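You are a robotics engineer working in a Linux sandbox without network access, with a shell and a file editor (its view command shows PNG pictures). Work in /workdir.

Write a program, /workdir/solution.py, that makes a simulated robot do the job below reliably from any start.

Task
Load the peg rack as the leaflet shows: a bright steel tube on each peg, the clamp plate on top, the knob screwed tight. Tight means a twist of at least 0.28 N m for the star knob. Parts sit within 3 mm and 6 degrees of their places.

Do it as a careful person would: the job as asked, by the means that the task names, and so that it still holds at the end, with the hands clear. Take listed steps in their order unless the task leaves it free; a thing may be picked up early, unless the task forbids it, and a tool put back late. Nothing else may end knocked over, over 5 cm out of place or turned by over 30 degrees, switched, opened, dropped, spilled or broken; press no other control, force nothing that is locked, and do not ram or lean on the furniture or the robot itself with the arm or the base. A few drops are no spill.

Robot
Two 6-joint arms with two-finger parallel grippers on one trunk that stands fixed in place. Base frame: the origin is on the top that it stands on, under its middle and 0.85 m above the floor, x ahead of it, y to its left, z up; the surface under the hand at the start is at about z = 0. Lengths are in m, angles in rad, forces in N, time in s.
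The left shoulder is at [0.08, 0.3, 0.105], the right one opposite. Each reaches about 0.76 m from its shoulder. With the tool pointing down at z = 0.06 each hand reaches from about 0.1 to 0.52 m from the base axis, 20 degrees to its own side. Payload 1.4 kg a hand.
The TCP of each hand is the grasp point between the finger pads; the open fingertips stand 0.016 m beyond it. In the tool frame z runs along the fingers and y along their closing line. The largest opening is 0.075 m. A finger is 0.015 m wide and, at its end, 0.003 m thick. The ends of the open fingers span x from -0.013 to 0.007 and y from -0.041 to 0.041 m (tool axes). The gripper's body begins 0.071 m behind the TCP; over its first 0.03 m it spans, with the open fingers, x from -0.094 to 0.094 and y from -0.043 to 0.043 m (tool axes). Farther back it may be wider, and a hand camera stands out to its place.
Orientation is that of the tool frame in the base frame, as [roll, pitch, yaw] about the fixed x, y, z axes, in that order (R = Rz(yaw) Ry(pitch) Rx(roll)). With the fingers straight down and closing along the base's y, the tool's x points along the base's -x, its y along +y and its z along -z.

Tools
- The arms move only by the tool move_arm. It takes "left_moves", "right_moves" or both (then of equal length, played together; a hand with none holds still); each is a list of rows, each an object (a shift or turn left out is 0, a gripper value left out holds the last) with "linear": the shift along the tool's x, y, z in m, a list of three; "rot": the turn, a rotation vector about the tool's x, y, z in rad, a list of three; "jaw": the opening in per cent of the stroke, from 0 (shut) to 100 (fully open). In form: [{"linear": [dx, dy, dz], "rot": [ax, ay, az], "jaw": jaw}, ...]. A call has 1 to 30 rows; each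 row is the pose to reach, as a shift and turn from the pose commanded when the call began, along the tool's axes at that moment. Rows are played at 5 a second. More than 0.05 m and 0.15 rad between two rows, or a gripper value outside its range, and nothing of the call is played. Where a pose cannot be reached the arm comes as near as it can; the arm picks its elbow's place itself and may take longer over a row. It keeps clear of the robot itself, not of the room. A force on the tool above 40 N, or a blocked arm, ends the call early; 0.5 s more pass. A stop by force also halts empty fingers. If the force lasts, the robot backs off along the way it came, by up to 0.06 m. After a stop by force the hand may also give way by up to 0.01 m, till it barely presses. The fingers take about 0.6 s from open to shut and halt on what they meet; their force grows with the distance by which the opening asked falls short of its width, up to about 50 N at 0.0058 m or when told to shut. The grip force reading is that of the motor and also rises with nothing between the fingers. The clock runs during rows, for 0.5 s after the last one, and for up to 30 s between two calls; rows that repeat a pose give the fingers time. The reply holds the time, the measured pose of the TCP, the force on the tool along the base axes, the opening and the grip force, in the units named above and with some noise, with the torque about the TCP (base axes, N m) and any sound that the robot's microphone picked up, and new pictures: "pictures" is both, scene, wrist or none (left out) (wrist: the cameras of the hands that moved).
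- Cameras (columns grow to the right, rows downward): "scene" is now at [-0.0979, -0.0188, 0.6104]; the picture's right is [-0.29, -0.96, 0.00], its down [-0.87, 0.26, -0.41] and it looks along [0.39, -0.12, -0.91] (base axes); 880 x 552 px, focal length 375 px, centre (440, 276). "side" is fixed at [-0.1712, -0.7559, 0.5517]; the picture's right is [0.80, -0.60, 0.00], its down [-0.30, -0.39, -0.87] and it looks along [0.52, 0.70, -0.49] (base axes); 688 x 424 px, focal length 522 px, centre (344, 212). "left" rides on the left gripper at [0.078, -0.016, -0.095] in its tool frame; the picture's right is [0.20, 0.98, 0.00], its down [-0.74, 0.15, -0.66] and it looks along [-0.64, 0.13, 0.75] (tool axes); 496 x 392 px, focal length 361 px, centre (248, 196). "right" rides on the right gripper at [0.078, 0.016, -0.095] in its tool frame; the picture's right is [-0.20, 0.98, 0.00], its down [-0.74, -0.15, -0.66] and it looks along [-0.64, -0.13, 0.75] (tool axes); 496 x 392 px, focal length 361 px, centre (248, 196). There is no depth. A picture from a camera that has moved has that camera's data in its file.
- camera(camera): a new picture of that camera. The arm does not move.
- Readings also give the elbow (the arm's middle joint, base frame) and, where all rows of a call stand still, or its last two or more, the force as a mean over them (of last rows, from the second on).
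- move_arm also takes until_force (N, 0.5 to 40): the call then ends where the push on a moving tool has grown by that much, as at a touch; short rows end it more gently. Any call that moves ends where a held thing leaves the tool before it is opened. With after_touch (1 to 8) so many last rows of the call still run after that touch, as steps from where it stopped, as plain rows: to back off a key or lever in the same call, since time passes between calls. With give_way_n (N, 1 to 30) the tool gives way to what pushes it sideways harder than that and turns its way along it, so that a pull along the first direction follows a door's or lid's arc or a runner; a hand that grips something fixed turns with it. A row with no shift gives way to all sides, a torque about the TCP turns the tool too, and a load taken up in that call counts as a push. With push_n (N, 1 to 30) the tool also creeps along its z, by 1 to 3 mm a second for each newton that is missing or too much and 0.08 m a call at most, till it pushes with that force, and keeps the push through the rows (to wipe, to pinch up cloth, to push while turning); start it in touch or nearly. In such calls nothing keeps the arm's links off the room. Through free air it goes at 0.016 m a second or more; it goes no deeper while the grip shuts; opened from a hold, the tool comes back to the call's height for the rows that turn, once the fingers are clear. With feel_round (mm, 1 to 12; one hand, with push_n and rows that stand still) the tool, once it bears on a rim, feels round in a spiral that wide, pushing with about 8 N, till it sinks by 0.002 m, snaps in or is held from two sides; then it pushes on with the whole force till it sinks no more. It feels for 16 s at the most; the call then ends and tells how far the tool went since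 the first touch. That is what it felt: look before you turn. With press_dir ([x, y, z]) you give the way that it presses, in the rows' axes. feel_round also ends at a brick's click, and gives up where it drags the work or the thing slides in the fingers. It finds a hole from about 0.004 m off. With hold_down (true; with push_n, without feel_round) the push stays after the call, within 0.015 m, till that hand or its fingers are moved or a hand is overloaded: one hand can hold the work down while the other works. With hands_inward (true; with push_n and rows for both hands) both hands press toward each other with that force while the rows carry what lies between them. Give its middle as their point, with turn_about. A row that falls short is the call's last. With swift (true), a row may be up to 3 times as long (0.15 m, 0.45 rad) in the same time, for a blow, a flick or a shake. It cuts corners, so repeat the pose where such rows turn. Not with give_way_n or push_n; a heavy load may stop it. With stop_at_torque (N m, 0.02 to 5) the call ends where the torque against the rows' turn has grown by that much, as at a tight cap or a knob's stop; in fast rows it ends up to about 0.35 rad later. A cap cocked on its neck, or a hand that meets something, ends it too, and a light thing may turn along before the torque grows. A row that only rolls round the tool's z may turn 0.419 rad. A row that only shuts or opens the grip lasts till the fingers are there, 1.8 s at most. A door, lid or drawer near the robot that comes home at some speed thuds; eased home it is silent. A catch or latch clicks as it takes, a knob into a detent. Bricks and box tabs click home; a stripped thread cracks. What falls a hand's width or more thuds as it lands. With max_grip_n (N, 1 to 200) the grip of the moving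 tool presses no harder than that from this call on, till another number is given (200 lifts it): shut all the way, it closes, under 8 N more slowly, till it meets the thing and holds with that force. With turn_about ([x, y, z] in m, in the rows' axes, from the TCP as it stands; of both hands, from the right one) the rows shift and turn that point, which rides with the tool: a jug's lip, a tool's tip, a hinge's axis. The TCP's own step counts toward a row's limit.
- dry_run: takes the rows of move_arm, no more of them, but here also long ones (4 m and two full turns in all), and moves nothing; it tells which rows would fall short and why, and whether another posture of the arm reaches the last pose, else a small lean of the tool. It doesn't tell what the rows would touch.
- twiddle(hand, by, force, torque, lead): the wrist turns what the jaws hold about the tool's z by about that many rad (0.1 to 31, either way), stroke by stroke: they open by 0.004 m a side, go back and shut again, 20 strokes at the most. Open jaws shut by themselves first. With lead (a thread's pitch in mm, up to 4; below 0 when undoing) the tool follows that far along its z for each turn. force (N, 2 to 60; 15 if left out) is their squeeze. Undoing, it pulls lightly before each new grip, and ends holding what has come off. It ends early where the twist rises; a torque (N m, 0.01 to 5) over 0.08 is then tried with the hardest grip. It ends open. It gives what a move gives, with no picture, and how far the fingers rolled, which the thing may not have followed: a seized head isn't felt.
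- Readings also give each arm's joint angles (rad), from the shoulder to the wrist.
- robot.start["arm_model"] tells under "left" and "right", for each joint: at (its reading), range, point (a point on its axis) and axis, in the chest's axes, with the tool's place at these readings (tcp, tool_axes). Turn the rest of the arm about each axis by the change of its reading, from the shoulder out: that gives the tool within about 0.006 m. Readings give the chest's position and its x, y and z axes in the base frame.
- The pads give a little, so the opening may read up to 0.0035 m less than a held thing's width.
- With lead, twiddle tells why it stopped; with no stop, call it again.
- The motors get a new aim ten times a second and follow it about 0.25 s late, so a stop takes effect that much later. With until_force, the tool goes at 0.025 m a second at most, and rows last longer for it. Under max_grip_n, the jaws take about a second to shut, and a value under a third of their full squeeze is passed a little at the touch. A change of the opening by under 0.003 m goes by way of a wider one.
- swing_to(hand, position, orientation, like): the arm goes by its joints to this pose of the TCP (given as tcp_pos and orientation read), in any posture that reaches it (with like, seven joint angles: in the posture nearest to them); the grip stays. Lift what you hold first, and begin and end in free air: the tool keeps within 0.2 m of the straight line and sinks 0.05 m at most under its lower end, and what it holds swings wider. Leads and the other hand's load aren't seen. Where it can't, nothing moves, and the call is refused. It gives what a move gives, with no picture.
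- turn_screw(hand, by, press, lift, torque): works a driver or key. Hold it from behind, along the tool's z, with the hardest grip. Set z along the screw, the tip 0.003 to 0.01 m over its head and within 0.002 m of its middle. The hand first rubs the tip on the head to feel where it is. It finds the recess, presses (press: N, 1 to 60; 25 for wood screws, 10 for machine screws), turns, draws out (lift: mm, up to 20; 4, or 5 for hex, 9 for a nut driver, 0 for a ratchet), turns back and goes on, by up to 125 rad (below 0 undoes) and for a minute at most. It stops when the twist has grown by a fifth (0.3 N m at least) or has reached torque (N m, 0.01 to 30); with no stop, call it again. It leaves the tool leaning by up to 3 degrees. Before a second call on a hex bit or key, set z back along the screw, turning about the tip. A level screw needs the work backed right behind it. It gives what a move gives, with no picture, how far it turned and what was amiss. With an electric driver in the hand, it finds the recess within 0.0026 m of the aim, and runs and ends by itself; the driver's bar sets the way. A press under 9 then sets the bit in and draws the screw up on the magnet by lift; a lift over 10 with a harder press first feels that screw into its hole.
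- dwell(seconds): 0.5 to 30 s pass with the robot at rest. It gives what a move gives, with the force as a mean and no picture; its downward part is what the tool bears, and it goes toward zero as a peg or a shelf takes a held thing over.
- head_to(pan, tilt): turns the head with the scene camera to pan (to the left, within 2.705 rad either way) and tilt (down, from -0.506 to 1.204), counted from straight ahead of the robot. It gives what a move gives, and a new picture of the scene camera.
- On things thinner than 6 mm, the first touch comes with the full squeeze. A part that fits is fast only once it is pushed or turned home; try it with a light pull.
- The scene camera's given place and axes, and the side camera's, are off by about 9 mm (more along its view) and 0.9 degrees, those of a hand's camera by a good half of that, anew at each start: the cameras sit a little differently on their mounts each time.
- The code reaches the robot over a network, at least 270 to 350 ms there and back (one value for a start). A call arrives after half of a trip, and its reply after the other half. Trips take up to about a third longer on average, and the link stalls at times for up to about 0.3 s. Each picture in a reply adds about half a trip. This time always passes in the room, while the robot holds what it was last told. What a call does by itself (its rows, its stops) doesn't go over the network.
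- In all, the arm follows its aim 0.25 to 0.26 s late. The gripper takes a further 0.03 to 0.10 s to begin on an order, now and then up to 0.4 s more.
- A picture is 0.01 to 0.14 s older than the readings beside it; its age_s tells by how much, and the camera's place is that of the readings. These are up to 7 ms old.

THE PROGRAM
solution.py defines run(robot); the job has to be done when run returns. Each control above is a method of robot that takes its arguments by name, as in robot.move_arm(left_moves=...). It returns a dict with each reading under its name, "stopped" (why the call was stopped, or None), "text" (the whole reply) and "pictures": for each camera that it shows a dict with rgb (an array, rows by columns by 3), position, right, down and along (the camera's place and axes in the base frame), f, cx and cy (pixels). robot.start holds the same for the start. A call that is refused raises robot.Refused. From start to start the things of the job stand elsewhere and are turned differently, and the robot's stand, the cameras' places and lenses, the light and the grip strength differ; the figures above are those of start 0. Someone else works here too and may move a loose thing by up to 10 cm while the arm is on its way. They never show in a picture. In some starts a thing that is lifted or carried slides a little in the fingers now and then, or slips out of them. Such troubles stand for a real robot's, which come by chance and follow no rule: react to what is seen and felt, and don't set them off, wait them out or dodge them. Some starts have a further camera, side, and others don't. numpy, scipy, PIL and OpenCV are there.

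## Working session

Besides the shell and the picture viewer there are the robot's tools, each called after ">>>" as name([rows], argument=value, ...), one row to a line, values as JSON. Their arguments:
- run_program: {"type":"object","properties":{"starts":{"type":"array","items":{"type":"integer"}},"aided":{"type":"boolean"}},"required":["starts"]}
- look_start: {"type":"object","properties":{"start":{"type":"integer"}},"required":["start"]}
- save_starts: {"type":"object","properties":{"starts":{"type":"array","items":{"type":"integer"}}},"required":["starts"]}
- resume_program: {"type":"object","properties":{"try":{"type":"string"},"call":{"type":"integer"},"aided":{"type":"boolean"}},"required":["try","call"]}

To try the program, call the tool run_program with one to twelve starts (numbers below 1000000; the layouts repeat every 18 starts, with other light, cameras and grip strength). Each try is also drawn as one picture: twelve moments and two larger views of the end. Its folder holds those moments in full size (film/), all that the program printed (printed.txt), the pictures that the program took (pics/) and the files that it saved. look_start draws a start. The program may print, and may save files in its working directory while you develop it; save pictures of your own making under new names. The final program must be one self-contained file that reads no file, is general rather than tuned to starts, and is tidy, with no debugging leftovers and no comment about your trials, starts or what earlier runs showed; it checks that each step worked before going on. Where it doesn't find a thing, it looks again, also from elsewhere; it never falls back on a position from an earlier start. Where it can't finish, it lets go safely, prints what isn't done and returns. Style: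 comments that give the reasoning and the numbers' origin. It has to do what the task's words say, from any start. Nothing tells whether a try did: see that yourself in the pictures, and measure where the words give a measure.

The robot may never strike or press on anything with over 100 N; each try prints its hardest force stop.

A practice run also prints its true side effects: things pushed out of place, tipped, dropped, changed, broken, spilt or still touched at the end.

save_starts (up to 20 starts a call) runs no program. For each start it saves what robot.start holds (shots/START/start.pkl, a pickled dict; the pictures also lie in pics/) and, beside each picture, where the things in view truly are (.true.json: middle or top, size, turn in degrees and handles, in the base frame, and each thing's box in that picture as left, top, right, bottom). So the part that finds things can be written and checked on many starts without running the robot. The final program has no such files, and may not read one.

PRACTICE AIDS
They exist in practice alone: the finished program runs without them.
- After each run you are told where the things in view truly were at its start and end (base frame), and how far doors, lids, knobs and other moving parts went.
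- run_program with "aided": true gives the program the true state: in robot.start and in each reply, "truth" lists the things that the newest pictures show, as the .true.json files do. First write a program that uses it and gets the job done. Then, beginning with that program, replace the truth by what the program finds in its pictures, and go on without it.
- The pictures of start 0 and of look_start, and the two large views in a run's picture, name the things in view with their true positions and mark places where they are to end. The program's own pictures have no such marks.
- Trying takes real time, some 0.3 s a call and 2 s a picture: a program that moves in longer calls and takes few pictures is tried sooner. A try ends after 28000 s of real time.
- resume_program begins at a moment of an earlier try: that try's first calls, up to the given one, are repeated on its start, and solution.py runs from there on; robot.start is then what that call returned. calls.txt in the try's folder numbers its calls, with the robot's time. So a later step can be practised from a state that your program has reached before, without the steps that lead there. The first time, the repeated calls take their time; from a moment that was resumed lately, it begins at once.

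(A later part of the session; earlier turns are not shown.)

```bash
cd /workdir; cat src/g_job.py
```

```text
# ------------------------------------------------------------------------------------ the job

PLATE_FOOT = DISC_TOP + TUBE.height - 0.010   # the plugs under its pads reach 10 mm into the tubes
KNOB_FOOT = PLATE_FOOT + PLATE.height
LEAD_IN = 0.007   # the knob slides this far over the stud before its thread begins
PITCH = 0.0015
# Twists in N m, over what the wrist reads while the knob runs free. Once the knob is down they
# grow by TWIST_RATE for each radian. The task asks for 0.28, and from 0.7 on the loose rack turns.
TWIST_ENOUGH, TWIST_AIM, TWIST_RATE = 0.40, 0.52, 1.6
PATIENCE = 8   # setbacks after which the job is given up


class Job:
    def __init__(self, robot):
        self.robot, self.bench = robot, Bench()
        self.arms = [Arm(robot, "left"), Arm(robot, "right")]
        self.head_mount = np.eye(4)
        self.twists, self.tight = [], False

    # Looking over the bench

    def travel(self, arm, goal, gap=None, look=False):
        if arm.parked:   # a stop of the other arm has also reset this one's commanded pose
            arm.take_over()
        arm.offset, arm.refuge = np.zeros(6), None
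        path = route(self.bench, arm, goal, max(gap or 0, arm.gap))
        arm.move(path, gap, rest=2 if look else 0, look=look)

    def park(self, *arms):
        for arm in arms:
            if not arm.parked:
                self.travel(arm, PARK)

    def make_way(self, arm):
        self.park(*(other for other in self.arms if other is not arm))

    def begin(self):
        """Raises both hands straight out of whatever they hang over, folds the arms back, and
        finds the kit."""
        for arm in self.arms:
            raised = arm.q - [0, 0.35, 0, 0.2, 0, 0]
            arm.move(np.r_[np.linspace(arm.q, raised, 7), np.linspace(raised, PARK, 16)], STROKE, look=True)
            arm.find_mount(View(arm.reply["pictures"][arm.hand]))   # against the plain ceiling
        pan = self.robot.start["head pan, tilt"][0]
        for turned in (0, -0.4, 0.4, -0.8, 0.8):
            mount = self.bench.find_kit(self.head_view(pan + turned))
            if mount is not None:
                self.head_mount = mount
                return
        raise Setback("the rack was not found")

    def head_view(self, pan):
        view = View(self.robot.head_to(pan=float(pan), tilt=1.05)["pictures"]["scene"])
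        view.pose = view.pose @ self.head_mount
        for arm in self.arms:
            arm.mask(view)
        return view

    def survey(self):
        """Looks where the loose parts and everything else stand now. Returns the picture."""
        bench = self.bench
        self.park(*self.arms)
        view = self.head_view(np.arctan2(bench.rack.place[Y], bench.rack.place[X] + 0.15))
        robot = ~view.free
        bench.follow_rack(view)
        bench.update(bench.look_over(view))
        log('survey',[(t.kind.name[:2]+'L'*(not t.standing)+'!'*t.sure,t.place.round(3),round(getattr(t,'score',1),2)) for t in bench.loose])  #D
        shot('survey',view,[t.shape for t in bench.loose],[inv(view.pose)@t.T for t in bench.loose])  #D
        bench.map_clutter(view, robot)
        return view

    def look_down(self, place):
        """Takes a picture of a place with a hand camera, from high up. Returns its arm, if any can."""
        for arm in sorted(self.arms, key=lambda arm: (len(arm.viewpoints) < 3) * 0.1 + norm(arm.foot[:3, 3] - place)):
            if viewpoint(self.bench, arm, place) is not None:
                self.calibrate(arm)
                q = viewpoint(self.bench, arm, place)
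                if q is not None:
                    self.travel(arm, q, STROKE, look=True)
                    return arm

    def scan(self, kind, overview):
        """Searches with the hand cameras for a part that the head does not see, beginning where
        the head's view is blocked."""
        bench = self.bench
        places = np.mgrid[0.1:0.47:0.04, -0.46:0.47:0.04, 0:1].reshape(3, -1).T + [0, bench.rack.place[Y], 0.02]
        places = places[within_reach(places) & (clearances(bench, places[:, None], np.zeros(1)).min(1) > 0)]
        places = places[np.argsort(overview.shows(overview.project(places)), kind="stable")]
        while len(places) and not bench.parts(kind):
            arm, places = self.look_down(places[0]), places[1:]
            if arm:
                view = arm.view()
                near = norm(places - view.pose[:3, 3], axis=1) < 0.4
                places = places[~(near & view.shows(view.project(places)))]
                found = [thing for thing in bench.look_over(view) if thing.kind is kind]
                log('scan',arm.hand,len(places),[(t.place.round(3),round(t.score,2)) for t in found])  #D
                shot('scan',view,[t.shape for t in found],[inv(view.pose)@t.T for t in found])  #D
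                bench.loose += [Thing(kind, thing.T, sure=True) for thing in found]

    def find(self, kind, overview):
        """Returns the parts of a kind that are known well enough to go for them.

        From the head a shadow may pass for a lying tube, and it is hard to tell how the knob rests.
        So those are first looked at from above, as is anything faint if there is nothing better.
        """
        bench = self.bench
        ready = [thing for thing in bench.parts(kind) if thing.sure or (thing.standing and kind is not KNOB)]
        if ready:
            return ready
        for faint in (False, True):
            if faint and not bench.parts(kind):
                bench.loose += bench.find(overview, kind, 2, POSSIBLE)
            for thing in bench.parts(kind):
                arm = not thing.sure and self.look_down(thing.place)
                if arm and not self.find_again(arm, thing):
                    bench.loose.remove(thing)
        self.scan(kind, overview)
        return bench.parts(kind)

    # Looking at the rack with a hand camera

    def sight(self, arm, view, part=None):
        """Fits the rack and what is on it to a hand camera's picture, which calibrates the arm.

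        It also measures how high the given mounted part sits. Returns whether all that is seen,
        or None if too little of the rack is in view to tell.
        """
        things = [thing for thing in [self.bench.rack] + self.bench.mounted if thing is not part]
        shapes = [thing.kind.shapes[0] for thing in things + [part or arm.load] if thing]
        prior = spread([1] * 6, 0.0005, 0.0005, 0.004, 0.01, 0.01, 0.3)

        def poses(x):
            back = inv(view.pose @ nudge(x))
            extra = [back @ part.moved(x[6:])] if part else [inv(arm.mount()) @ arm.load.T] if arm.load else []
            return [back @ thing.T for thing in things] + extra

        def fit(search):
            start = np.zeros(12)
            if search:
                slid, _ = view.slide(view.edges(shapes[:len(things)], poses(start)), 75, 3)
                start[3:5] = slid[1] / view.focal, -slid[0] / view.focal
            if part:
                guesses = [np.r_[start[:8], z, 0, 0, spin] for z, spin in product(np.arange(-4, 13, 2) * MM, part.kind.spins)]
                start = max(guesses, key=lambda x: view.slide(view.edges(shapes[-1:], poses(x)[-1:]), 2, 2)[1] - 3 * abs(x[8]))
            prior[:6, :6] = arm.prior(arm.camera)
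            x, covariance, borne, seen = view.fit(shapes, poses, prior, start, (8, 6, 4, 3, 2, 1.5, 1, 1))
            log('sight',arm.hand,'x',(x[:12 if part else 6]*1000).round(1),'n',borne.astype(int),(borne/np.maximum(seen,1)).round(2))  #D
            P=part or arm.load; shot('sight',view,shapes,poses(x),(arm.mount(),arm.gap,arm.q,things,P and P.kind.name,P and (P.T if part else arm.grasp.T),not part))  #D
            rack_share = borne[:len(things)].sum() / max(seen[:len(things)].sum(), 60)
            return x, covariance, rack_share, borne[-1] / max(seen[-1], 10)

        if np.sum(view.edges(shapes, poses(np.zeros(12))).body < len(things)) < 60:
            return None
        x, covariance, rack_share, part_share = fit(search=len(arm.viewpoints) < 3)
        if rack_share < 0.55:   # the rack may have been pushed
            arm.doubt = arm.doubt + UNCALIBRATED / 4
            x, covariance, rack_share, part_share = fit(search=True)
        if rack_share < 0.5:
            return False
        arm.learn(arm.camera, x[:6], covariance[:6, :6])
        if part and part_share > 0.45:
            part.T = part.moved(x[6:])
        return not part or bool(part_share > 0.45)

    def view_rack(self, arm, part=None):
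        """Looks at the rack from a new side. Returns whether it is seen, with the part on it."""
        q = viewpoint(self.bench, arm, self.bench.rack.place + [0, 0, 0.06 if self.bench.mounted else 0.03])
        if q is None:
            raise Setback(f"the {arm.hand} hand cannot get a view of the rack")
        self.travel(arm, q, STROKE, look=True)
        if self.sight(arm, arm.view(), part):
            arm.viewpoints.append(q)
            return True
        arm.failures.append(q)
        return False

    def calibrate(self, arm):
        """Three views of the rack from unlike postures tell the arm's errors apart."""
        self.make_way(arm)
        while len(arm.viewpoints) < 3:
            if not self.view_rack(arm):
                raise Setback(f"the {arm.hand} camera does not make out the rack")

    def confirm(self, arm, part):
        """Checks, if need be from other sides, that a mounted part is there. Returns how far over
        its place it sits."""
        place = part.T
        if not (self.sight(arm, arm.view(), part) or any(self.view_rack(arm, part) for _ in range(2))):
            self.bench.mounted.remove(part)
            raise Setback(f"the {part.kind.name} is not seen on the rack")
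        log('seated',((part.T-place)[:3,3]*1000).round(1))  #D
        excess, part.T = part.place[Z] - place[Z, 3], place
        return excess

    # Taking a part

    def find_again(self, arm, thing):
        """Measures the thing, and what stands round it, in the hand camera's picture. Returns
        whether it is there."""
        bench, view = self.bench, arm.view()
        for other in [bench.rack] + bench.mounted:
            view.hide(view.silhouette(other, 1))
        near = [other for other in bench.loose if norm(other.place - thing.place) < 0.08]
        for other in sorted(near, key=lambda other: norm(other.place - view.pose[:3, 3])):
            if other is thing or view.shows(view.project(other.place[None]))[0]:
                # 36 pixels are about half a tube's width.
                candidates = bench.spot(view, other.kind, other.kind.rests, [other.place], 36, 2)
                least = POSSIBLE if other is thing and not thing.standing else LIKELY
                seen = bench.pick_out(view, candidates + [Thing(other.kind, other.T.copy(), other.sure)], 1, 2, least)
                log('again',other is thing,[(round(s.score,2),((s.place-other.place)*1000).round(1),s.T[:3,2].round(2)) for s in seen])  #D
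                if other is thing: shot('again',view,[s.shape for s in seen],[inv(view.pose)@s.T for s in seen],(arm.mount(),arm.gap,arm.q,thing,bench.board))  #D
                if seen:
                    other.T, other.sure = seen[0].T, True
                elif other is thing:
                    thing.sure = False
                    bench.blanks.append(thing)
        return thing.sure

    def approach(self, plan):
        """Brings the open fingers round the plan's part. Returns the plan as it was adapted."""
        bench, arm, thing, kind, stood = self.bench, plan.arm, plan.thing, plan.thing.kind, plan.thing.standing
        self.travel(arm, plan.over_part, kind.width + 0.012, look=True)
        for looks in range(6):
            if not self.find_again(arm, thing) or thing.standing != stood:
                raise Setback(f"the {kind.name} is not as it was seen")
            plan = best_plan(bench, [arm], [thing], [plan.slot], arm.q)
            if plan is None:
                raise Setback(f"the {kind.name} cannot be gripped as it lies")
            tool = plan.frame @ plan.grip
            way = change(arm.tool(), tool @ shift(z=-CLOSE))
            log('replan',plan.info,(way*1000).round())  #D
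            if norm(way[:3]) > 0.035 or norm(way[3:]) > 0.25:
                self.travel(arm, plan.over_part, look=True)
                continue
            # The fingers open as wide as keeps them clearest of both the part and its neighbours.
            gaps = kind.width + np.array([0.008, 0.012, 0.018, 0.026])
            gap = gaps[np.argmin([posture_cost(bench, arm, tool @ shift(z=[0, -0.02]), gap)[0] for gap in gaps])]
            # Two looks are to agree. A lying tube's ends are faint, so in the end less has to do.
            last = looks > 0 and norm(way[:3]) < (0.005 if looks < 3 else 0.012)
            arm.settle(tool @ shift(z=-CLOSE), tool[:3, Z], 0.0012, 3, gap=gap, look=not last)
            if last:
                arm.refuge = tool @ shift(z=-APPROACH)
                arm.move(arm.line(tool, 0.006))
                log('at',gap,(change(tool,arm.tool())*1000).round(1))  #D
                if norm(change(tool, arm.tool())[:3]) > 0.012:   # a finger on the part would be 0.02 short
                    raise Setback(f"the fingers are held up on their way round the {kind.name}")
                return plan
        raise Setback(f"the {kind.name} does not stay where it is")

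    def take(self, plan):
        """Picks the plan's part up. Returns the plan as it was adapted."""
        plan = self.approach(plan)
        arm, thing, kind = plan.arm, plan.thing, plan.thing.kind
        arm.move(gap=0, rest=2)
        log('grip',arm.gap,arm.reply[arm.hand+'_gripper_force'])  #D
        if not arm.grips(kind):
            thing.sure = False
            raise Setback(f"the fingers missed the {kind.name}")
        # Shutting has centred the part and squared it to the fingers; it keeps its spin.
        held = inv(arm.tool()) @ plan.frame
        axis = held[:3, Z] * [1, 0, 1]
        held = nudge(np.r_[0, -held[Y, 3], 0, np.cross(held[:3, Z], axis / norm(axis))]) @ held
        held[Y, 3] = 0
        if kind is PLATE or (kind is KNOB and thing.standing):
            held = held @ inv(plan.frame) @ thing.T
        self.bench.loose.remove(thing)
        arm.load, arm.grasp, arm.source = Thing(kind, held), Thing(kind, held), arm.tool()
        arm.refuge = shift(z=LIFT) @ arm.source
        arm.move(arm.line(arm.refuge, 0.012), rest=0)
        if not arm.grips(kind):
            raise Setback(f"the {kind.name} slipped out")
        return plan

    # Putting it down

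    def put(self, plan):
        """Carries the held part to the slot and lowers it there, with a few newtons at the end."""
        arm, slot, part = plan.arm, plan.slot, plan.arm.load

        def tool_at(height):
            now = inv(slot.T) @ arm.tool() @ part.T
            spin, step = np.arctan2(now[Y, X] - now[X, Y], now[X, X] + now[Y, Y]), 2 * np.pi / slot.spins
            if slot.spins < len(SPINS):
                spin = np.round(spin / step) * step
            return shift(z=height) @ slot.T @ turn(Z, spin) @ inv(part.T)

        def height():
            return (arm.tool() @ part.T)[Z, 3] - slot.T[Z, 3]

        def look():
            view = arm.view()
            if not arm.grips(part.kind):
                raise Setback(f"the {part.kind.name} slipped out")
            seen = arm.measure_load(view)
            if not seen or not slot.on_rack: shot('load',view,arm.load.kind.shapes[:1],[inv(arm.mount())@arm.load.T])  #D
            if slot.on_rack and (not seen or self.sight(arm, view) is False):
                raise Setback(f"the {arm.hand} camera does not make out both rack and {part.kind.name}")

        # Over the rack the part comes in above the tops of the tubes.
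        self.travel(arm, arm.above(plan.over_slot, 0.035 * slot.on_rack), look=True)
        # If it catches, it is tried again a little to either side, first along the camera's view,
        # which is what the pictures tell least well.
        for aside in np.array([(0, 0), (0, 0), (1.5, 0), (-1.5, 0), (0, 1.5), (0, -1.5), (3, 0), (-3, 0)]) * MM:
            look()
            if slot.on_rack:
                arm.settle(tool_at(slot.entry + 0.005), PLUMB, 0.002, 2, look=True)
                look()
            top, arm.refuge = tool_at(slot.entry + (0.004 if slot.on_rack else 0.01)), tool_at(slot.hover)
            top[:2, 3] += top[:2, :2] @ aside
            arm.settle(top, PLUMB, 0.0007 if slot.on_rack else 0.003)
            log('over',((arm.tool()-top)[:3,3]*1000).round(1))  #D
            for depth in (slot.entry - 0.012, -0.004) if slot.entry > 0.015 else (-0.004,):
                arm.move(arm.line(shift(z=depth + slot.T[Z, 3] - (top @ part.T)[Z, 3]) @ top, 0.004))
                log('down',round(depth,3),round(height(),4),((arm.tool()-top)[:3,3]*1000).round(1),arm.reply[arm.hand+'_ft_force'])  #D
                if height() > depth + 0.008:
                    break
            if not arm.grips(part.kind):
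                raise Setback(f"the {part.kind.name} slipped out")
            if height() < part.kind.seated or not slot.on_rack:
                return
            self.withdraw(arm)
        raise Setback(f"the {part.kind.name} does not go on")

    def release(self, arm):
        """Lets the part go and rises from it."""
        arm.move(gap=arm.load.kind.width + 0.008, rest=3)
        arm.load = None
        self.withdraw(arm)

    def open_slots(self):
        """Where the part may go that the leaflet asks for next."""
        bench, rack = self.bench, self.bench.rack.T
        if bench.missing(TUBE):
            entry = PEG_TOP - DISC_TOP
            seats = [Thing(TUBE, rack @ shift(*peg * MM, DISC_TOP + TUBE.height / 2)) for peg in PEGS]
            return [Slot(TUBE, seat.T, entry, entry + 0.012, tilt=0.35) for seat in seats if not among(seat, bench.mounted)]
        if bench.missing(PLATE):
            entry = STUD_TOP - PLATE_FOOT - 0.008
            return [Slot(PLATE, rack @ shift(z=PLATE_FOOT + PLATE.height / 2), entry, entry + 0.012, spins=6)]
        return [Slot(KNOB, rack @ shift(z=STUD_TOP - LEAD_IN + KNOB.height / 2), LEAD_IN, LEAD_IN + 0.008, tilt=0.1)]

    def round(self):
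        """Looks over the bench and brings one part to the rack, or nearer to it."""
        bench = self.bench
        overview = self.survey()
        if not bench.missing(KNOB):
            return self.screw(self.back_to_knob())
        kind = self.open_slots()[0].kind
        things = self.find(kind, overview)
        if not things:
            bench.blanks = []
            raise Setback(f"no {kind.name} was found")
        plan = choose(bench, self.arms, things, self.open_slots())
        while plan and len(plan.arm.viewpoints) < 3:
            self.calibrate(plan.arm)
            plan = choose(bench, self.arms, things, self.open_slots())
        if plan is None:   # perhaps it was seen wrongly, so it is sought anew
            bench.blanks += things
            bench.loose = [thing for thing in bench.loose if thing not in things]
            raise Setback(f"no hand can bring the {kind.name} to the rack")
        arm, slot = plan.arm, plan.slot
        log('PLAN',kind.name,arm.hand,plan.thing.place.round(3),plan.thing.T[:3,2].round(1),'->',slot.on_rack,slot.T[:3,3].round(3),slot.T[:3,2].round(1),plan.info,plan.over_part.round(2),plan.over_slot.round(2))  #D
        self.make_way(arm)
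        self.put(self.take(plan))
        if not slot.on_rack:
            bench.loose.append(Thing(kind, slot.T, sure=True))
            return self.release(arm)
        bench.mounted.append(Thing(kind, slot.T))
        arm.source = None
        if kind is KNOB:
            return self.screw(arm)
        self.release(arm)
        if self.confirm(arm, bench.mounted[-1]) > 0.005:
            raise Setback(f"the {kind.name} sits too high")

    # Screwing the knob down

    def about_stud(self, angle, sink=0.0):
        """The motion that turns something clockwise about the stud and lowers it."""
        rack = self.bench.rack.T
        return rack @ shift(z=-sink) @ turn(Z, -angle) @ inv(rack)

    def stroke(self, arm):
        """Turns the gripped knob as far as the wrist can. Returns whether it has come tight.

        The robot's own stop on torque is set off by the joints' friction, so the turn is made in
        steps, each so short that it could not take the twist past TWIST_AIM.
        """
        def excess(reading):
            return max(reading - min(np.median(self.twists), 0.25), 0)

        start, angle, strained = arm.tool(arm.aim), 0.0, 0.0
        while True:
            # After a new grip the twist is soon back where it was, so the last few steps count.
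            step = (TWIST_AIM - min(max(map(excess, self.twists[-4:]), default=0), TWIST_ENOUGH)) / TWIST_RATE
            angle += step
            goal = self.about_stud(angle, PITCH * angle / (2 * np.pi)) @ start
            if np.isnan(arm.solve(goal)).any():
                return False
            arm.refuge = shift(z=0.03) @ goal
            arm.move([arm.solve(goal)])
            self.twists.append(-arm.tool()[:3, Z] @ arm.reply[arm.hand + "_ft_torque"])
            twist = excess(self.twists[-1])
            if twist > .1: st(arm,'twist %.2f'%twist)  #D
            if twist > TWIST_ENOUGH:
                return True
            strained = strained + step if twist > 0.15 else 0
            if strained > 1:
                raise Setback("the rack turns with the knob")

    def regrip(self, arm, seat):
        """Turns the open hand back round the knob as far as the wrist goes, and grips it anew.

        The fingers are long enough to hold it at any height of its way down, so the hand always
        grips a little over its final seat.
        """
        arm.load = None
        arm.move(gap=KNOB.width + 0.016, rest=3)
        across = arm.tool()[:2, Y]
        grip = shift(*seat[:3, 3]) @ turn(Z, np.arctan2(-across[X], across[Y])) @ shift(z=0.003) @ grips(KNOB)[0]
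        way_back = arm.solve(self.about_stud(-0.12 * np.arange(40)) @ grip, 0.04)
        able = np.isfinite(way_back[:, 0])
        if not able[:4].any():
            raise Setback(f"the {arm.hand} hand cannot turn round the star knob")
        first = able.argmax()
        arm.move(way_back[first:][np.logical_and.accumulate(able[first:])], rest=0)
        arm.refuge = shift(z=0.03) @ arm.tool(arm.aim)
        arm.settle(arm.tool(arm.aim), PLUMB, 0.0015, 2)
        arm.move(gap=0, rest=2)
        if not arm.grips(KNOB):
            raise Setback("the fingers missed the star knob")
        arm.load, arm.source = Thing(KNOB, inv(arm.tool()) @ seat), None

    def screw(self, arm):
        """Screws the knob down stroke by stroke. The hand holds it or is round it to begin with."""
        knob = self.bench.mounted[-1]
        knob.T = self.bench.rack.T @ shift(z=KNOB_FOOT + KNOB.height / 2)
        for _ in range(30):   # its six turns take about ten
            tight = arm.load and self.stroke(arm)
            arm.unwind()
            if tight:
                break
            self.regrip(arm, knob.T)
        else:
            raise Setback("the star knob does not come tight")
        self.release(arm)
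        if self.confirm(arm, knob) > 0.004:
            raise Setback("the star knob binds before it is down")
        self.tight = True

    def back_to_knob(self):
        """Checks that the knob still sits on the stud, and brings a hand round it. Returns its arm."""
        slot = self.open_slots()[0]
        arm = min(self.arms, key=lambda arm: slot.options(self.bench, arm)[0].min())
        self.calibrate(arm)
        self.view_rack(arm)
        self.confirm(arm, self.bench.mounted[-1])
        cost, q = self.open_slots()[0].options(self.bench, arm)
        if np.isinf(cost.min()):
            raise Setback("no hand can turn the star knob")
        over = q.reshape(-1, 6)[cost.argmin()]
        self.travel(arm, arm.above(over, 0.02), KNOB.width + 0.016, look=True)
        if self.sight(arm, arm.view()) is False:
            raise Setback(f"the {arm.hand} camera does not make out the rack")
        arm.refuge = arm.tool(arm.aim)
        arm.move(arm.line(shift(z=-slot.hover) @ arm.tool(over)))
        return arm

    # When something has gone wrong

    def withdraw(self, arm):
        """Draws a hand back from close work."""
        refuge, arm.refuge = arm.refuge, None
        if refuge is not None:
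            if np.isfinite(arm.solve(refuge)).all():
                arm.move(arm.line(refuge), rest=2, look=True)
            else:
                self.rise(arm, refuge[Z, 3])

    def rise(self, arm, height):
        """Raises the tool to this height, if it is lower."""
        rise = height - arm.tool(arm.aim)[Z, 3]
        if rise > 0:
            arm.move([arm.above(arm.aim, rise * share) for share in np.linspace(0, 1, 7)[1:]], rest=2, look=True)

    def recover(self, arm):
        """Leaves the hand empty and over all parts. A part goes back to where it was taken from."""
        if arm.load and arm.source is not None:
            source = Thing(arm.load.kind, arm.source @ arm.grasp.T)
            if arm.grips(source.kind):
                self.withdraw(arm)
                tool = source.T @ inv(arm.load.T)   # the part may have slid in the fingers
                if np.isnan(arm.solve(shift(z=[0, LIFT]) @ tool)).any():
                    tool = arm.source
                self.travel(arm, arm.line(tool, start=shift(z=LIFT) @ tool)[0])
                arm.move(arm.line(tool, 0.004))
                arm.refuge = tool @ shift(z=-APPROACH)
            self.bench.loose.append(source)
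        arm.load = None
        arm.move(gap=max(arm.gap, TUBE.width) + 0.008, rest=4)
        self.withdraw(arm)
        self.rise(arm, 0.1)


def run(robot):
    job = Job(robot)

    def attempt(step, *arguments):
        try:
            step(*arguments)
            return True
        except (Setback, robot.Refused) as setback:
            print("Setback:", setback)
            log('SETBACK',setback)  #D
            return False

    setbacks = 0 if attempt(job.begin) else PATIENCE
    for _ in range(60):
        if job.tight or setbacks >= PATIENCE:
            break
        if not attempt(job.round):
            setbacks += 1
            for arm in job.arms:
                if not arm.parked:
                    if arm.load is None or arm.grips(arm.load.kind):   # a slip is no fault of the posture
                        arm.failures.append(arm.aim)
                    any(attempt(job.recover, arm) for _ in range(3))
    for arm in job.arms:
        attempt(job.park, arm)
    left = [f"{job.bench.missing(kind)} {kind.name}" for kind in (TUBE, PLATE, KNOB) if job.bench.missing(kind)]
    if job.tight:
        print("The rack is loaded and the knob is tight.")
    else:
        print("Not done: the knob is not tight." + (" Not on the rack: " + ", ".join(left) if left else ""))
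```

```bash
cd /workdir; cat src/d_bench.py; cat dev/t50.py; cat dev/h.py
```

```text
# --------------------------------------------------------------------------------- the bench

# Real parts reach a likeness of 0.53 or more in the head's pictures, their lookalikes seldom 0.5.
PLAIN, LIKELY, POSSIBLE = 0.62, 0.48, 0.3
LEAFLET = 0.3   # it stands this far behind the rack, and no part lies that far
CYLINDER_TOP = 0.118   # the height of the black cylinders, which stand close by the parts
CELL = 0.008
CELLS = np.moveaxis(np.mgrid[0:0.68:CELL, -0.96:0.96:CELL, 0:0.32:CELL], 0, -1)


class Bench:
    """What is known of the things on the bench, and how they are found in pictures."""

    def __init__(self):
        self.board = self.rack = None
        self.loose, self.mounted = [], []
        self.blanks = []       # what a hand came for and did not find
        self.distance = None   # from each of the CELLS to the nearest clutter
        self.bare = np.zeros(CELLS.shape[:2], bool)   # where nothing tall stands

    def level(self, place):
        """The height of the ground at places: that of the kit's board, or the table's."""
        local = (np.asarray(place)[..., :2] - self.board[:2, 3]) @ self.board[:2, :2]
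        return np.where((abs(local) < BOARD_HALF).all(-1), BOARD_TOP, 0.0)

    def find_kit(self, view):
        """Finds the board and the rack on it. Returns how the camera truly sits, or None."""
        red, green, blue = np.moveaxis(cv2.blur(view.image, (3, 3)), 2, 0)
        rows, columns = np.nonzero((green > 1.25 * red) & (green > 1.15 * blue) & (green > 35))
        board = view.ground(np.c_[columns, rows], BOARD_TOP)[:, :2]
        board = board[within_reach(board)]
        if len(board) < 3000:
            return None
        board = board[norm(board - np.median(board, 0), axis=1) < 0.45]
        axis = np.linalg.eigh(np.cov(board.T))[1][:, 1]
        heading = turn(Z, np.arctan2(axis[1], axis[0]))
        rows, columns = np.nonzero((blue > 1.6 * red) & (blue > 1.2 * green) & (blue > 70))
        pegs = view.ground(np.c_[columns, rows], BOARD_TOP + PEG_TOP - 0.008)[:, :2]
        pegs = pegs[(abs((pegs - board.mean(0)) @ heading[:2, :2]) < [0.2, 0.08]).all(1)]
        if len(pegs) < 100:
            return None
        kit = shift(*np.median(pegs, 0), BOARD_TOP) @ heading
        middle = view.project(kit[None, :3, 3])
        slid, _ = view.slide(view.edges([RACK.shapes[0]], [inv(view.pose) @ kit]), 30, 1)
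        kit[:3, 3] = view.ground(middle + slid, BOARD_TOP)

        def flat(x):
            return shift(*x[:2]) @ turn(Z, x[2])

        def poses(x):
            board = inv(view.pose @ nudge(x[:6])) @ kit @ flat(x[6:9])
            return [board, board @ flat(x[9:])]

        # The camera is off by 9 mm and 0.9 degrees; the rack sits square in the board's middle.
        prior = spread([0.007, 0.007, 0.012], [0.012] * 3, [0.03, 0.03, 0.1], [0.002, 0.002, 0.02])
        x, _, borne, seen = view.fit([BOARD, RACK.shapes[0]], poses, prior, reaches=(10, 7, 5, 3, 2, 1.5, 1, 1))
        if (borne <= 0.4 * seen).any():
            return None
        self.board = kit @ flat(x[6:9])
        self.rack = Thing(RACK, self.board @ flat(x[9:]))
        return nudge(x[:6])

    def follow_rack(self, view):
        """Notices if the rack, which stands loose, has been moved with all that is on it."""
        things, back, place = [self.rack] + self.mounted, inv(view.pose), self.rack.place.copy()
        shapes = [thing.shape for thing in things]

        def motion(x):
            return shift(*x[:2]) @ shift(*place) @ turn(Z, x[2]) @ shift(*-place)

        def poses(x):
            return [back @ motion(x) @ thing.T for thing in things]

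        # 70 pixels are over 0.1 m, and the pegs repeat every sixth of a turn.
        (slid, _), angle = max(((view.slide(view.edges(shapes, poses([0, 0, angle])), 70, 1), angle)
                                for angle in np.radians([0, -10, 10, -20, 20, 30])), key=lambda entry: entry[0][1])
        start = (view.ground(view.project(place[None])[0] + slid, place[Z]) - place)[:2]
        x, _, borne, seen = view.fit(shapes, poses, spread(0.1, 0.1, 0.5), [*start, angle])
        log('rack',(x*1000).round(1),round(borne.sum()/seen.sum(),2))  #D
        if borne.sum() > 0.45 * seen.sum() and (norm(x[:2]) > 0.008 or abs(x[2]) > 0.1):
            for thing in things:
                thing.T = motion(x) @ thing.T

    def refine(self, view, thing, reaches):
        """Fits a resting thing to the picture."""
        (x, y, z), back, start = thing.place, inv(view.pose), thing.T
        # It rests level, unless it is the plate or has fallen over, and reaches over the board's edge.
        on_edge = np.ptp(self.level(thing.place[:2] + (0.065 if thing.kind is PLATE else 0.02) * around(8))) > 0
        askew = on_edge and (thing.kind is PLATE or not thing.standing)
        lean = 0.1 if askew else 0.01
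        prior = spread([0.01, 0.01, 0.004 if askew else 0.001], [lean, lean, 0.3], 0.5)

        def moved(v):
            return shift(x, y, z) @ nudge(v) @ shift(-x, -y, -z) @ start @ turn(Z, v[6] * (thing.kind is not TUBE))

        thing.T = moved(view.fit([thing.shape], lambda v: [back @ moved(v)], prior, reaches=reaches)[0])

    def spot(self, view, kind, rests, seeds, reach, blur):
        """Tries resting poses round some places. Returns the things that might be there."""
        back, found = inv(view.pose), []
        for seed in seeds:
            for level, rest in product(set(self.level(seed[:2] + 0.025 * around(4))), rests):
                thing = Thing(kind, shift(*seed[:2], level) @ rest)
                bore = kind is TUBE and thing.standing and blur == 1   # all that shows well from afar
                edges = view.edges([thing.shape], [back @ thing.T], False, DARK if bore else None)
                slid, score = view.slide(edges, reach, blur)
                if score > (0.55 if bore else 0.2):
                    thing.T[:3, 3] = view.nearest(view.project(thing.place[None])[0] + slid, thing.place)
                    if level in self.level(thing.place[:2] + 0.006 * around(4)):
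                        found.append(thing)
        return found

    def pick_out(self, view, candidates, count, blur, least):
        """Fits the likeliest candidates, and takes up to count of them that score at least so much.
        What a thing covers is then hidden, so that no edge is explained twice."""
        def rank(things):
            for thing in things:
                thing.score = likeness(view, thing, blur) + 0.1 * thing.sure   # an earlier look settles a tie
                thing.score -= sum(0.1 for blank in self.blanks if among(thing, [blank]))
            return sorted(things, key=lambda thing: -thing.score)

        places, tried, kept = [], [], []
        for thing in rank(candidates):
            twins = sum(norm(thing.place - place) < 0.025 for place in places)
            if twins < (12 if thing.kind is KNOB else 4) and len(places) < 4 * (count + 3) and thing.score > least - 0.8:
                places.append(thing.place.copy())
                self.refine(view, thing, blur * np.array([2, 1.5, 1, 0.7]))
                tried.append(thing)
        while tried and len(kept) < count:
            best = rank(tried)[0]
            if best.score < least:
                break
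            kept.append(best)
            tried = [thing for thing in tried if not among(thing, kept) and thing.score > least]
            if not best.standing:
                view.hide(view.silhouette(best, 1))
        for thing in kept:
            view.hide(view.silhouette(thing, 1))
        return kept

    def search(self, view, kind, rests, count, least):
        """Looks for up to count things of a kind in these resting poses."""
        blur = view.blur()
        reach, coarse = (20 if kind is PLATE else 10) * blur, blur
        rows, columns = view.free.shape
        seeds = np.mgrid[reach:columns:2 * reach, reach:rows:2 * reach].reshape(2, -1).T.astype(float)
        if kind is KNOB:
            _, _, sizes, seeds = cv2.connectedComponentsWithStats((is_red(view.image) & view.free).astype(np.uint8))
            seeds = seeds[1:][sizes[1:, cv2.CC_STAT_AREA] > 60 * blur ** 2]
        elif len(rests) > 1:
            if kind is TUBE:   # the gaps between the black cylinders would pass for lying tubes
                view.hide(cv2.dilate(dark_things(view, ~view.free, 20 * blur), np.ones((5, 5))) > 0)
                coarse = 2 * blur
            # To save time, it is sought only where there are bright edges.
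            edgy = abs(view.field(ANY, blur)[MARGIN:-MARGIN, MARGIN:-MARGIN]) > 0.4
            edgy &= view.image.min(2) > 0.7 * TABLE_LEVEL
            busy = cv2.blur(edgy.astype(np.float32), (2 * reach + 9 * blur,) * 2)
            seeds = seeds[view.lookup(busy, seeds) > 0.025]
        seeds = view.ground(seeds, 0.025)
        away = abs(seeds - self.rack.place)
        seeds = seeds[within_reach(seeds) & (away[:, X] < LEAFLET - 0.02) & (away[:, Y] < 0.6)]
        return self.pick_out(view, self.spot(view, kind, rests, seeds, reach, coarse), count, blur, least)

    def find(self, view, kind, count, least):
        """Looks for up to count things of a kind; standing tubes are far easier to tell, so go first."""
        found = []
        for rests in (kind.rests[:1], kind.rests[1:]) if kind is TUBE else [kind.rests]:
            if len(found) < count:
                found += self.search(view, kind, rests, count - len(found), least)
        return found

    def look_over(self, view):
        """Returns the loose parts that a picture shows. Those known already are only checked."""
        for thing in [self.rack] + self.mounted:
            view.hide(view.silhouette(thing, 1))
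        found = []
        for thing in self.loose:
            found += self.pick_out(view, [Thing(thing.kind, thing.T.copy())], 1, view.blur(), PLAIN)
        for kind in KNOB, PLATE, TUBE:
            found += self.find(view, kind, self.missing(kind) - sum(thing.kind is kind for thing in found), LIKELY)
        return found

    def update(self, found):
        """Takes new findings in. What a hand has measured stays as it is, unless all parts of its
        kind are seen elsewhere."""
        def elsewhere(thing):
            return sum(other.kind is thing.kind and not among(other, [thing]) for other in found)

        self.loose = [thing for thing in self.loose if thing.sure and elsewhere(thing) < self.missing(thing.kind)]
        self.loose += [thing for thing in found if not among(thing, self.loose)]

    def parts(self, kind):
        return [thing for thing in self.loose if thing.kind is kind]

    def missing(self, kind):
        """How many parts of a kind are not yet in their places."""
        return (len(PEGS) if kind is TUBE else 1) - sum(thing.kind is kind for thing in self.mounted)

    def map_clutter(self, view, robot):
        """Maps what else stands about, given the mask of the robot's own arms.

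        Things stand on the table, so a spot is taken up to the height to which the plumb line
        over it keeps within their pixels. That includes what lies hidden behind them.
        """
        things = [self.rack] + self.mounted + self.loose
        known = np.any([view.silhouette(thing, 2) for thing in things], 0) | robot
        odd = dark_things(view, known) > 0
        pixels = view.project(CELLS.reshape(-1, 3)).reshape(CELLS.shape[:3] + (2,))
        inside = ((pixels > 0) & (pixels < view.free.shape[::-1])).all(-1)
        covered = np.logical_and.accumulate(view.lookup(odd | known, pixels) & inside, 2)
        odd = view.lookup(odd, pixels)
        taken = covered & odd[:, :, :1]
        # A black cylinder's foot may be hidden by a part, unless that spot has been seen bare.
        top = int(CYLINDER_TOP / CELL)
        self.bare |= ~covered[:, :, top - 1]
        hidden = ~self.bare & odd[:, :, top - 1]
        for thing in things:
            hidden &= norm(CELLS[:, :, 0, :2] - thing.place[:2], axis=-1) > thing.kind.bulk[:, 2].max() + 0.015
        taken[hidden, :top + 1] = True
        # The leaflet is too pale to be mapped so.
        taken |= (CELLS[..., X] > self.rack.place[X] + LEAFLET) & (CELLS[..., Z] < 0.27)
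        self.taken = taken  #D
        self.distance = CELL * np.where(taken, 0.5 - distance_transform_edt(taken), distance_transform_edt(~taken) - 0.5)


def among(thing, others):
    """Whether the thing is one of the others, seen again; two parts cannot be so near."""
    return any(other.kind is thing.kind and norm(other.place - thing.place) < 0.025 for other in others)


def is_red(image):
    """The knob's bright red; the fixture board beside the kit is a much darker one."""
    return (image[..., 0] > 1.9 * image[..., 1:].max(-1)) & (image[..., 0] > 0.5 * TABLE_LEVEL)


def is_green(image):
    red, green, blue = np.moveaxis(image, -1, 0)
    return (green > 1.15 * red) & (green > 1.1 * blue) & (green > 25)


def dark_things(view, known, size=0):
    """A mask of all that is dark or coloured, no part of the kit, and over size pixels square,
    with what it encloses."""
    image = cv2.blur(view.image, (3, 3))
    red, green = image[..., 0], image[..., 1]
    odd = (((green < 0.45 * TABLE_LEVEL) | (red > 1.4 * green)) & ~(is_green(image) | known)).astype(np.uint8)
    odd = cv2.morphologyEx(cv2.morphologyEx(odd, cv2.MORPH_CLOSE, np.ones((3, 3))), cv2.MORPH_OPEN, np.ones((7, 7)))
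    outlines = cv2.findContours(odd, cv2.RETR_EXTERNAL, cv2.CHAIN_APPROX_SIMPLE)[0]
    outlines = [outline for outline in outlines if cv2.contourArea(outline) > size ** 2]
    return cv2.drawContours(np.zeros_like(odd), outlines, -1, 1, -1)


def likeness(view, thing, blur):
    """How well the picture shows a thing: mostly its edges' score, if its surface looks right."""
    score = view.score(thing, blur)
    if thing.kind is not TUBE:
        inside = view.image[view.silhouette(thing, 0) & view.free]
        if len(inside) < 30:
            return -1
        if thing.kind is KNOB:
            # Its outline is the same from before and behind, but the thread's mouth tells which it
            # is. One that is partly hidden fits about as well in any pose, and mostly stands.
            mouth = 0.2 * view.score(thing, blur, DARK)
            return score + 0.1 + mouth + 0.03 * thing.standing if is_red(inside).mean() > 0.35 else -1
        return score + 0.1 if np.percentile(inside.min(1), 85) > 0.5 * TABLE_LEVEL else -1
    if not thing.standing:
        return score + stripes(view, thing, blur)
    # A bright rim tells it from the black cylinders.
    pixels = view.project(apply(thing.T, np.c_[0.0138 * around(24), [TUBE.height / 2] * 24]))
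    rim = view.lookup(view.image, pixels)[view.shows(pixels)]
    if len(rim) < 9 or np.median(rim.min(1)) < 0.5 * TABLE_LEVEL:
        return -1
    return score - max(0.8 - view.score(thing, blur, DARK), 0) * (blur == 1)


def stripes(view, tube, blur):
    """What the shading adds to a lying tube's score, as its edges alone are mimicked by shadows.

    It mirrors the room in stripes that run along it, are none of them dark, and stop at its ends
    and flanks. The weights are those of a logistic fit to pictures of tubes and their lookalikes.
    """
    axis, ray = tube.T[:3, Z], tube.place - view.pose[:3, 3]
    across = np.cross(axis, ray) / norm(np.cross(axis, ray))
    along, side = np.mgrid[-42:43:2, -20:21:2][..., None] * MM
    rise = np.sqrt(np.maximum(0.0159 ** 2 - side ** 2, 0))
    pixels = view.project(tube.place + along * axis + side * across + rise * np.cross(axis, across))
    shown = view.shows(pixels)
    if shown[10:-10, 4:-4].mean() < 0.5:
        return -2
    grey = np.where(shown, view.sample(pixels, blur), np.nan)
    shade = np.log(np.maximum(grey, 20) / TABLE_LEVEL)

    def known(measure, values, otherwise=0.1):
        return measure(values[np.isfinite(values)]) if np.isfinite(values).any() else otherwise

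    profile = np.array([known(np.median, stripe, np.nan) for stripe in shade[10:-10].T])
    miss, steps = abs(shade - profile)[:, 4:-4], abs(profile[2:] - profile[:-2])
    crosswise = known(np.median, abs(np.diff(profile[4:-4])), 0) + 0.003
    lengthwise = known(np.median, miss[10:-10]) + 0.01
    end = max(known(np.mean, miss[:5]), known(np.mean, miss[-5:])) + 0.02
    flank = min(known(np.max, steps[:3]), known(np.max, steps[-3:])) + 0.02
    darkness = max(-0.47 - known(np.min, profile[4:-4]), 0)
    return 0.35 * np.log(crosswise / lengthwise) + 0.12 * np.log(end * flank) - 0.6 * darkness + 0.2


def within_reach(places):
    """Whether places lie before the robot, where one of its hands might get to them."""
    x, y = places[..., X], abs(places[..., Y])
    return (x > 0.02) & (np.hypot(x - 0.06, y - 0.3) < 0.66)


from h import *
for d in sorted(glob.glob('/workdir/runs/026_*'))[int(sys.argv[1])::2]:
    S=shots(d);c=next(s['call'] for s in S if s['name']=='survey');print('==',d[-7:]);play(hjob(S,c)[0],1.5)
# harness for the shots of real runs
import sys,time,glob,pickle,os
os.chdir('/tmp');exec(open('/workdir/solution.py').read());log=lambda *a:None;shot=lambda *a,**k:None
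sys.path.insert(0,'/workdir/dev');from mont import mont
KK={k.name:k for k in (TUBE,PLATE,KNOB,RACK)};KN={'bright tube':TUBE,'clamp plate':PLATE,'star knob':KNOB}
RK=[(.275,-.03),(.275,-.13),(.225,-.13),(.275,-.03),(.275,-.08),(.275,-.03),(.275,.17),(.225,.02),(.275,-.03),(.275,-.43),(.275,-.43),(.275,-.03),(.275,-.13),(.275,-.13),(.225,.07),(.275,-.08),(.275,-.03),(.275,-.03)]
def shots(d):
    S=pickle.load(open(d+'/shots.pkl','rb'));rack=next(s['extra'][3][0][1] for s in S if s['name']=='sight');st=int(d.split('start')[1])
    for s in S: s.update(run=d.split('/')[-1],rack=rack,off=np.r_[rack[:2,3]-RK[st%18],0],st=st)
    return S
def wview(s):
    mount,gap,q,thing,board=s['extra'];a=Arm.__new__(Arm);a.hand='x';a.reply={'pictures':{'x':s['pic']}};a.gap=gap;a.q=q;a.mount_known=True;a.mount=lambda:mount;a.camera=lambda:s['pose']
    j=Job.__new__(Job);j.bench=b=Bench();b.board=board;b.rack=Thing(RACK,s['rack']);t=Thing(KK[thing[0]],thing[1].copy());b.loose=[t];return j,a,t
class R: pass
def hjob(S,call):
    "the job at the survey with this call number"
    s=next(s for s in S if s['name']=='survey' and s['call']==call);r=R();r.start=pickle.load(open(f'/workdir/shots/{s["st"]%18}/start.pkl','rb'));j=Job(r);b=j.bench
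    b.board=next(s['extra'][4] for s in S if s['name']=='again');b.rack=Thing(RACK,s['rack']);v=View(s['pic']);v.pose=s['pose']
    for a in j.arms:a.q=a.aim=PARK.copy();a.mask(v)
    b.mounted=[Thing(KN[t['name']],shift(*(t['centre']+s['off']))) for t in s['truth'] if t['name'] in KN and norm((t['centre']+s['off']-b.rack.place)[:2])<.06 and t['centre'][2]>.048]
    robot=~v.free;f=f'/tmp/loose_{s["run"]}_{call}.pkl'
    try: b.loose=[Thing(KK[n],T) for n,T in pickle.load(open(f,'rb'))]
    except IOError: b.loose=b.look_over(v);pickle.dump([(t.kind.name,t.T) for t in b.loose],open(f,'wb'))
    b.map_clutter(v,robot);return j,v,s
def play(j,least=1.2):
    b=j.bench
    while b.missing(KNOB):
        t=time.time();slots=j.open_slots();kind=slots[0].kind;things=b.parts(kind)
        if not things: b.mounted.append(Thing(kind,slots[0].T));continue
        p=choose(b,j.arms,things,slots)
        if p is None: print("NO PLAN",things[0].place,things[0].T[:3,2].round(1));b.mounted.append(Thing(kind,slots[0].T));b.loose.remove(things[0]);continue
        if not p.slot.on_rack or p.cost>least: print(' ',kind.name[:4],p.arm.hand[0],p.thing.place,p.thing.T[:3,2].round(1),'->' if p.slot.on_rack else 'SPARE',*((p.slot.T[:3,3].round(2),p.slot.T[:3,2].round(1)) if not p.slot.on_rack else ''),p.info,round(time.time()-t,1))
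        b.loose.remove(p.thing);(b.mounted if p.slot.on_rack else b.loose).append(Thing(kind,p.slot.T))
def draw(v,things,k=3,box=None):
    im=cv2.resize(np.clip(v.image[...,::-1],0,255).astype(np.uint8),None,fx=k,fy=k,interpolation=cv2.INTER_CUBIC);e=v.edges([t.shape for t in things],[inv(v.pose)@t.T for t in things])
    for p,n in zip(e.pixels,e.normals):
        a=((p+.5)*k-.5).round().astype(int);cv2.circle(im,tuple(a.tolist()),1,(0,255,255),-1);cv2.line(im,tuple(a.tolist()),tuple((a+n*6).round().astype(int).tolist()),(255,0,0),1)
    if box: c=(v.project(things[0].place[None])[0]*k).astype(int);im=np.pad(im,((box,box),(box,box),(0,0)))[c[1]:c[1]+2*box,c[0]:c[0]+2*box]
    return im
```

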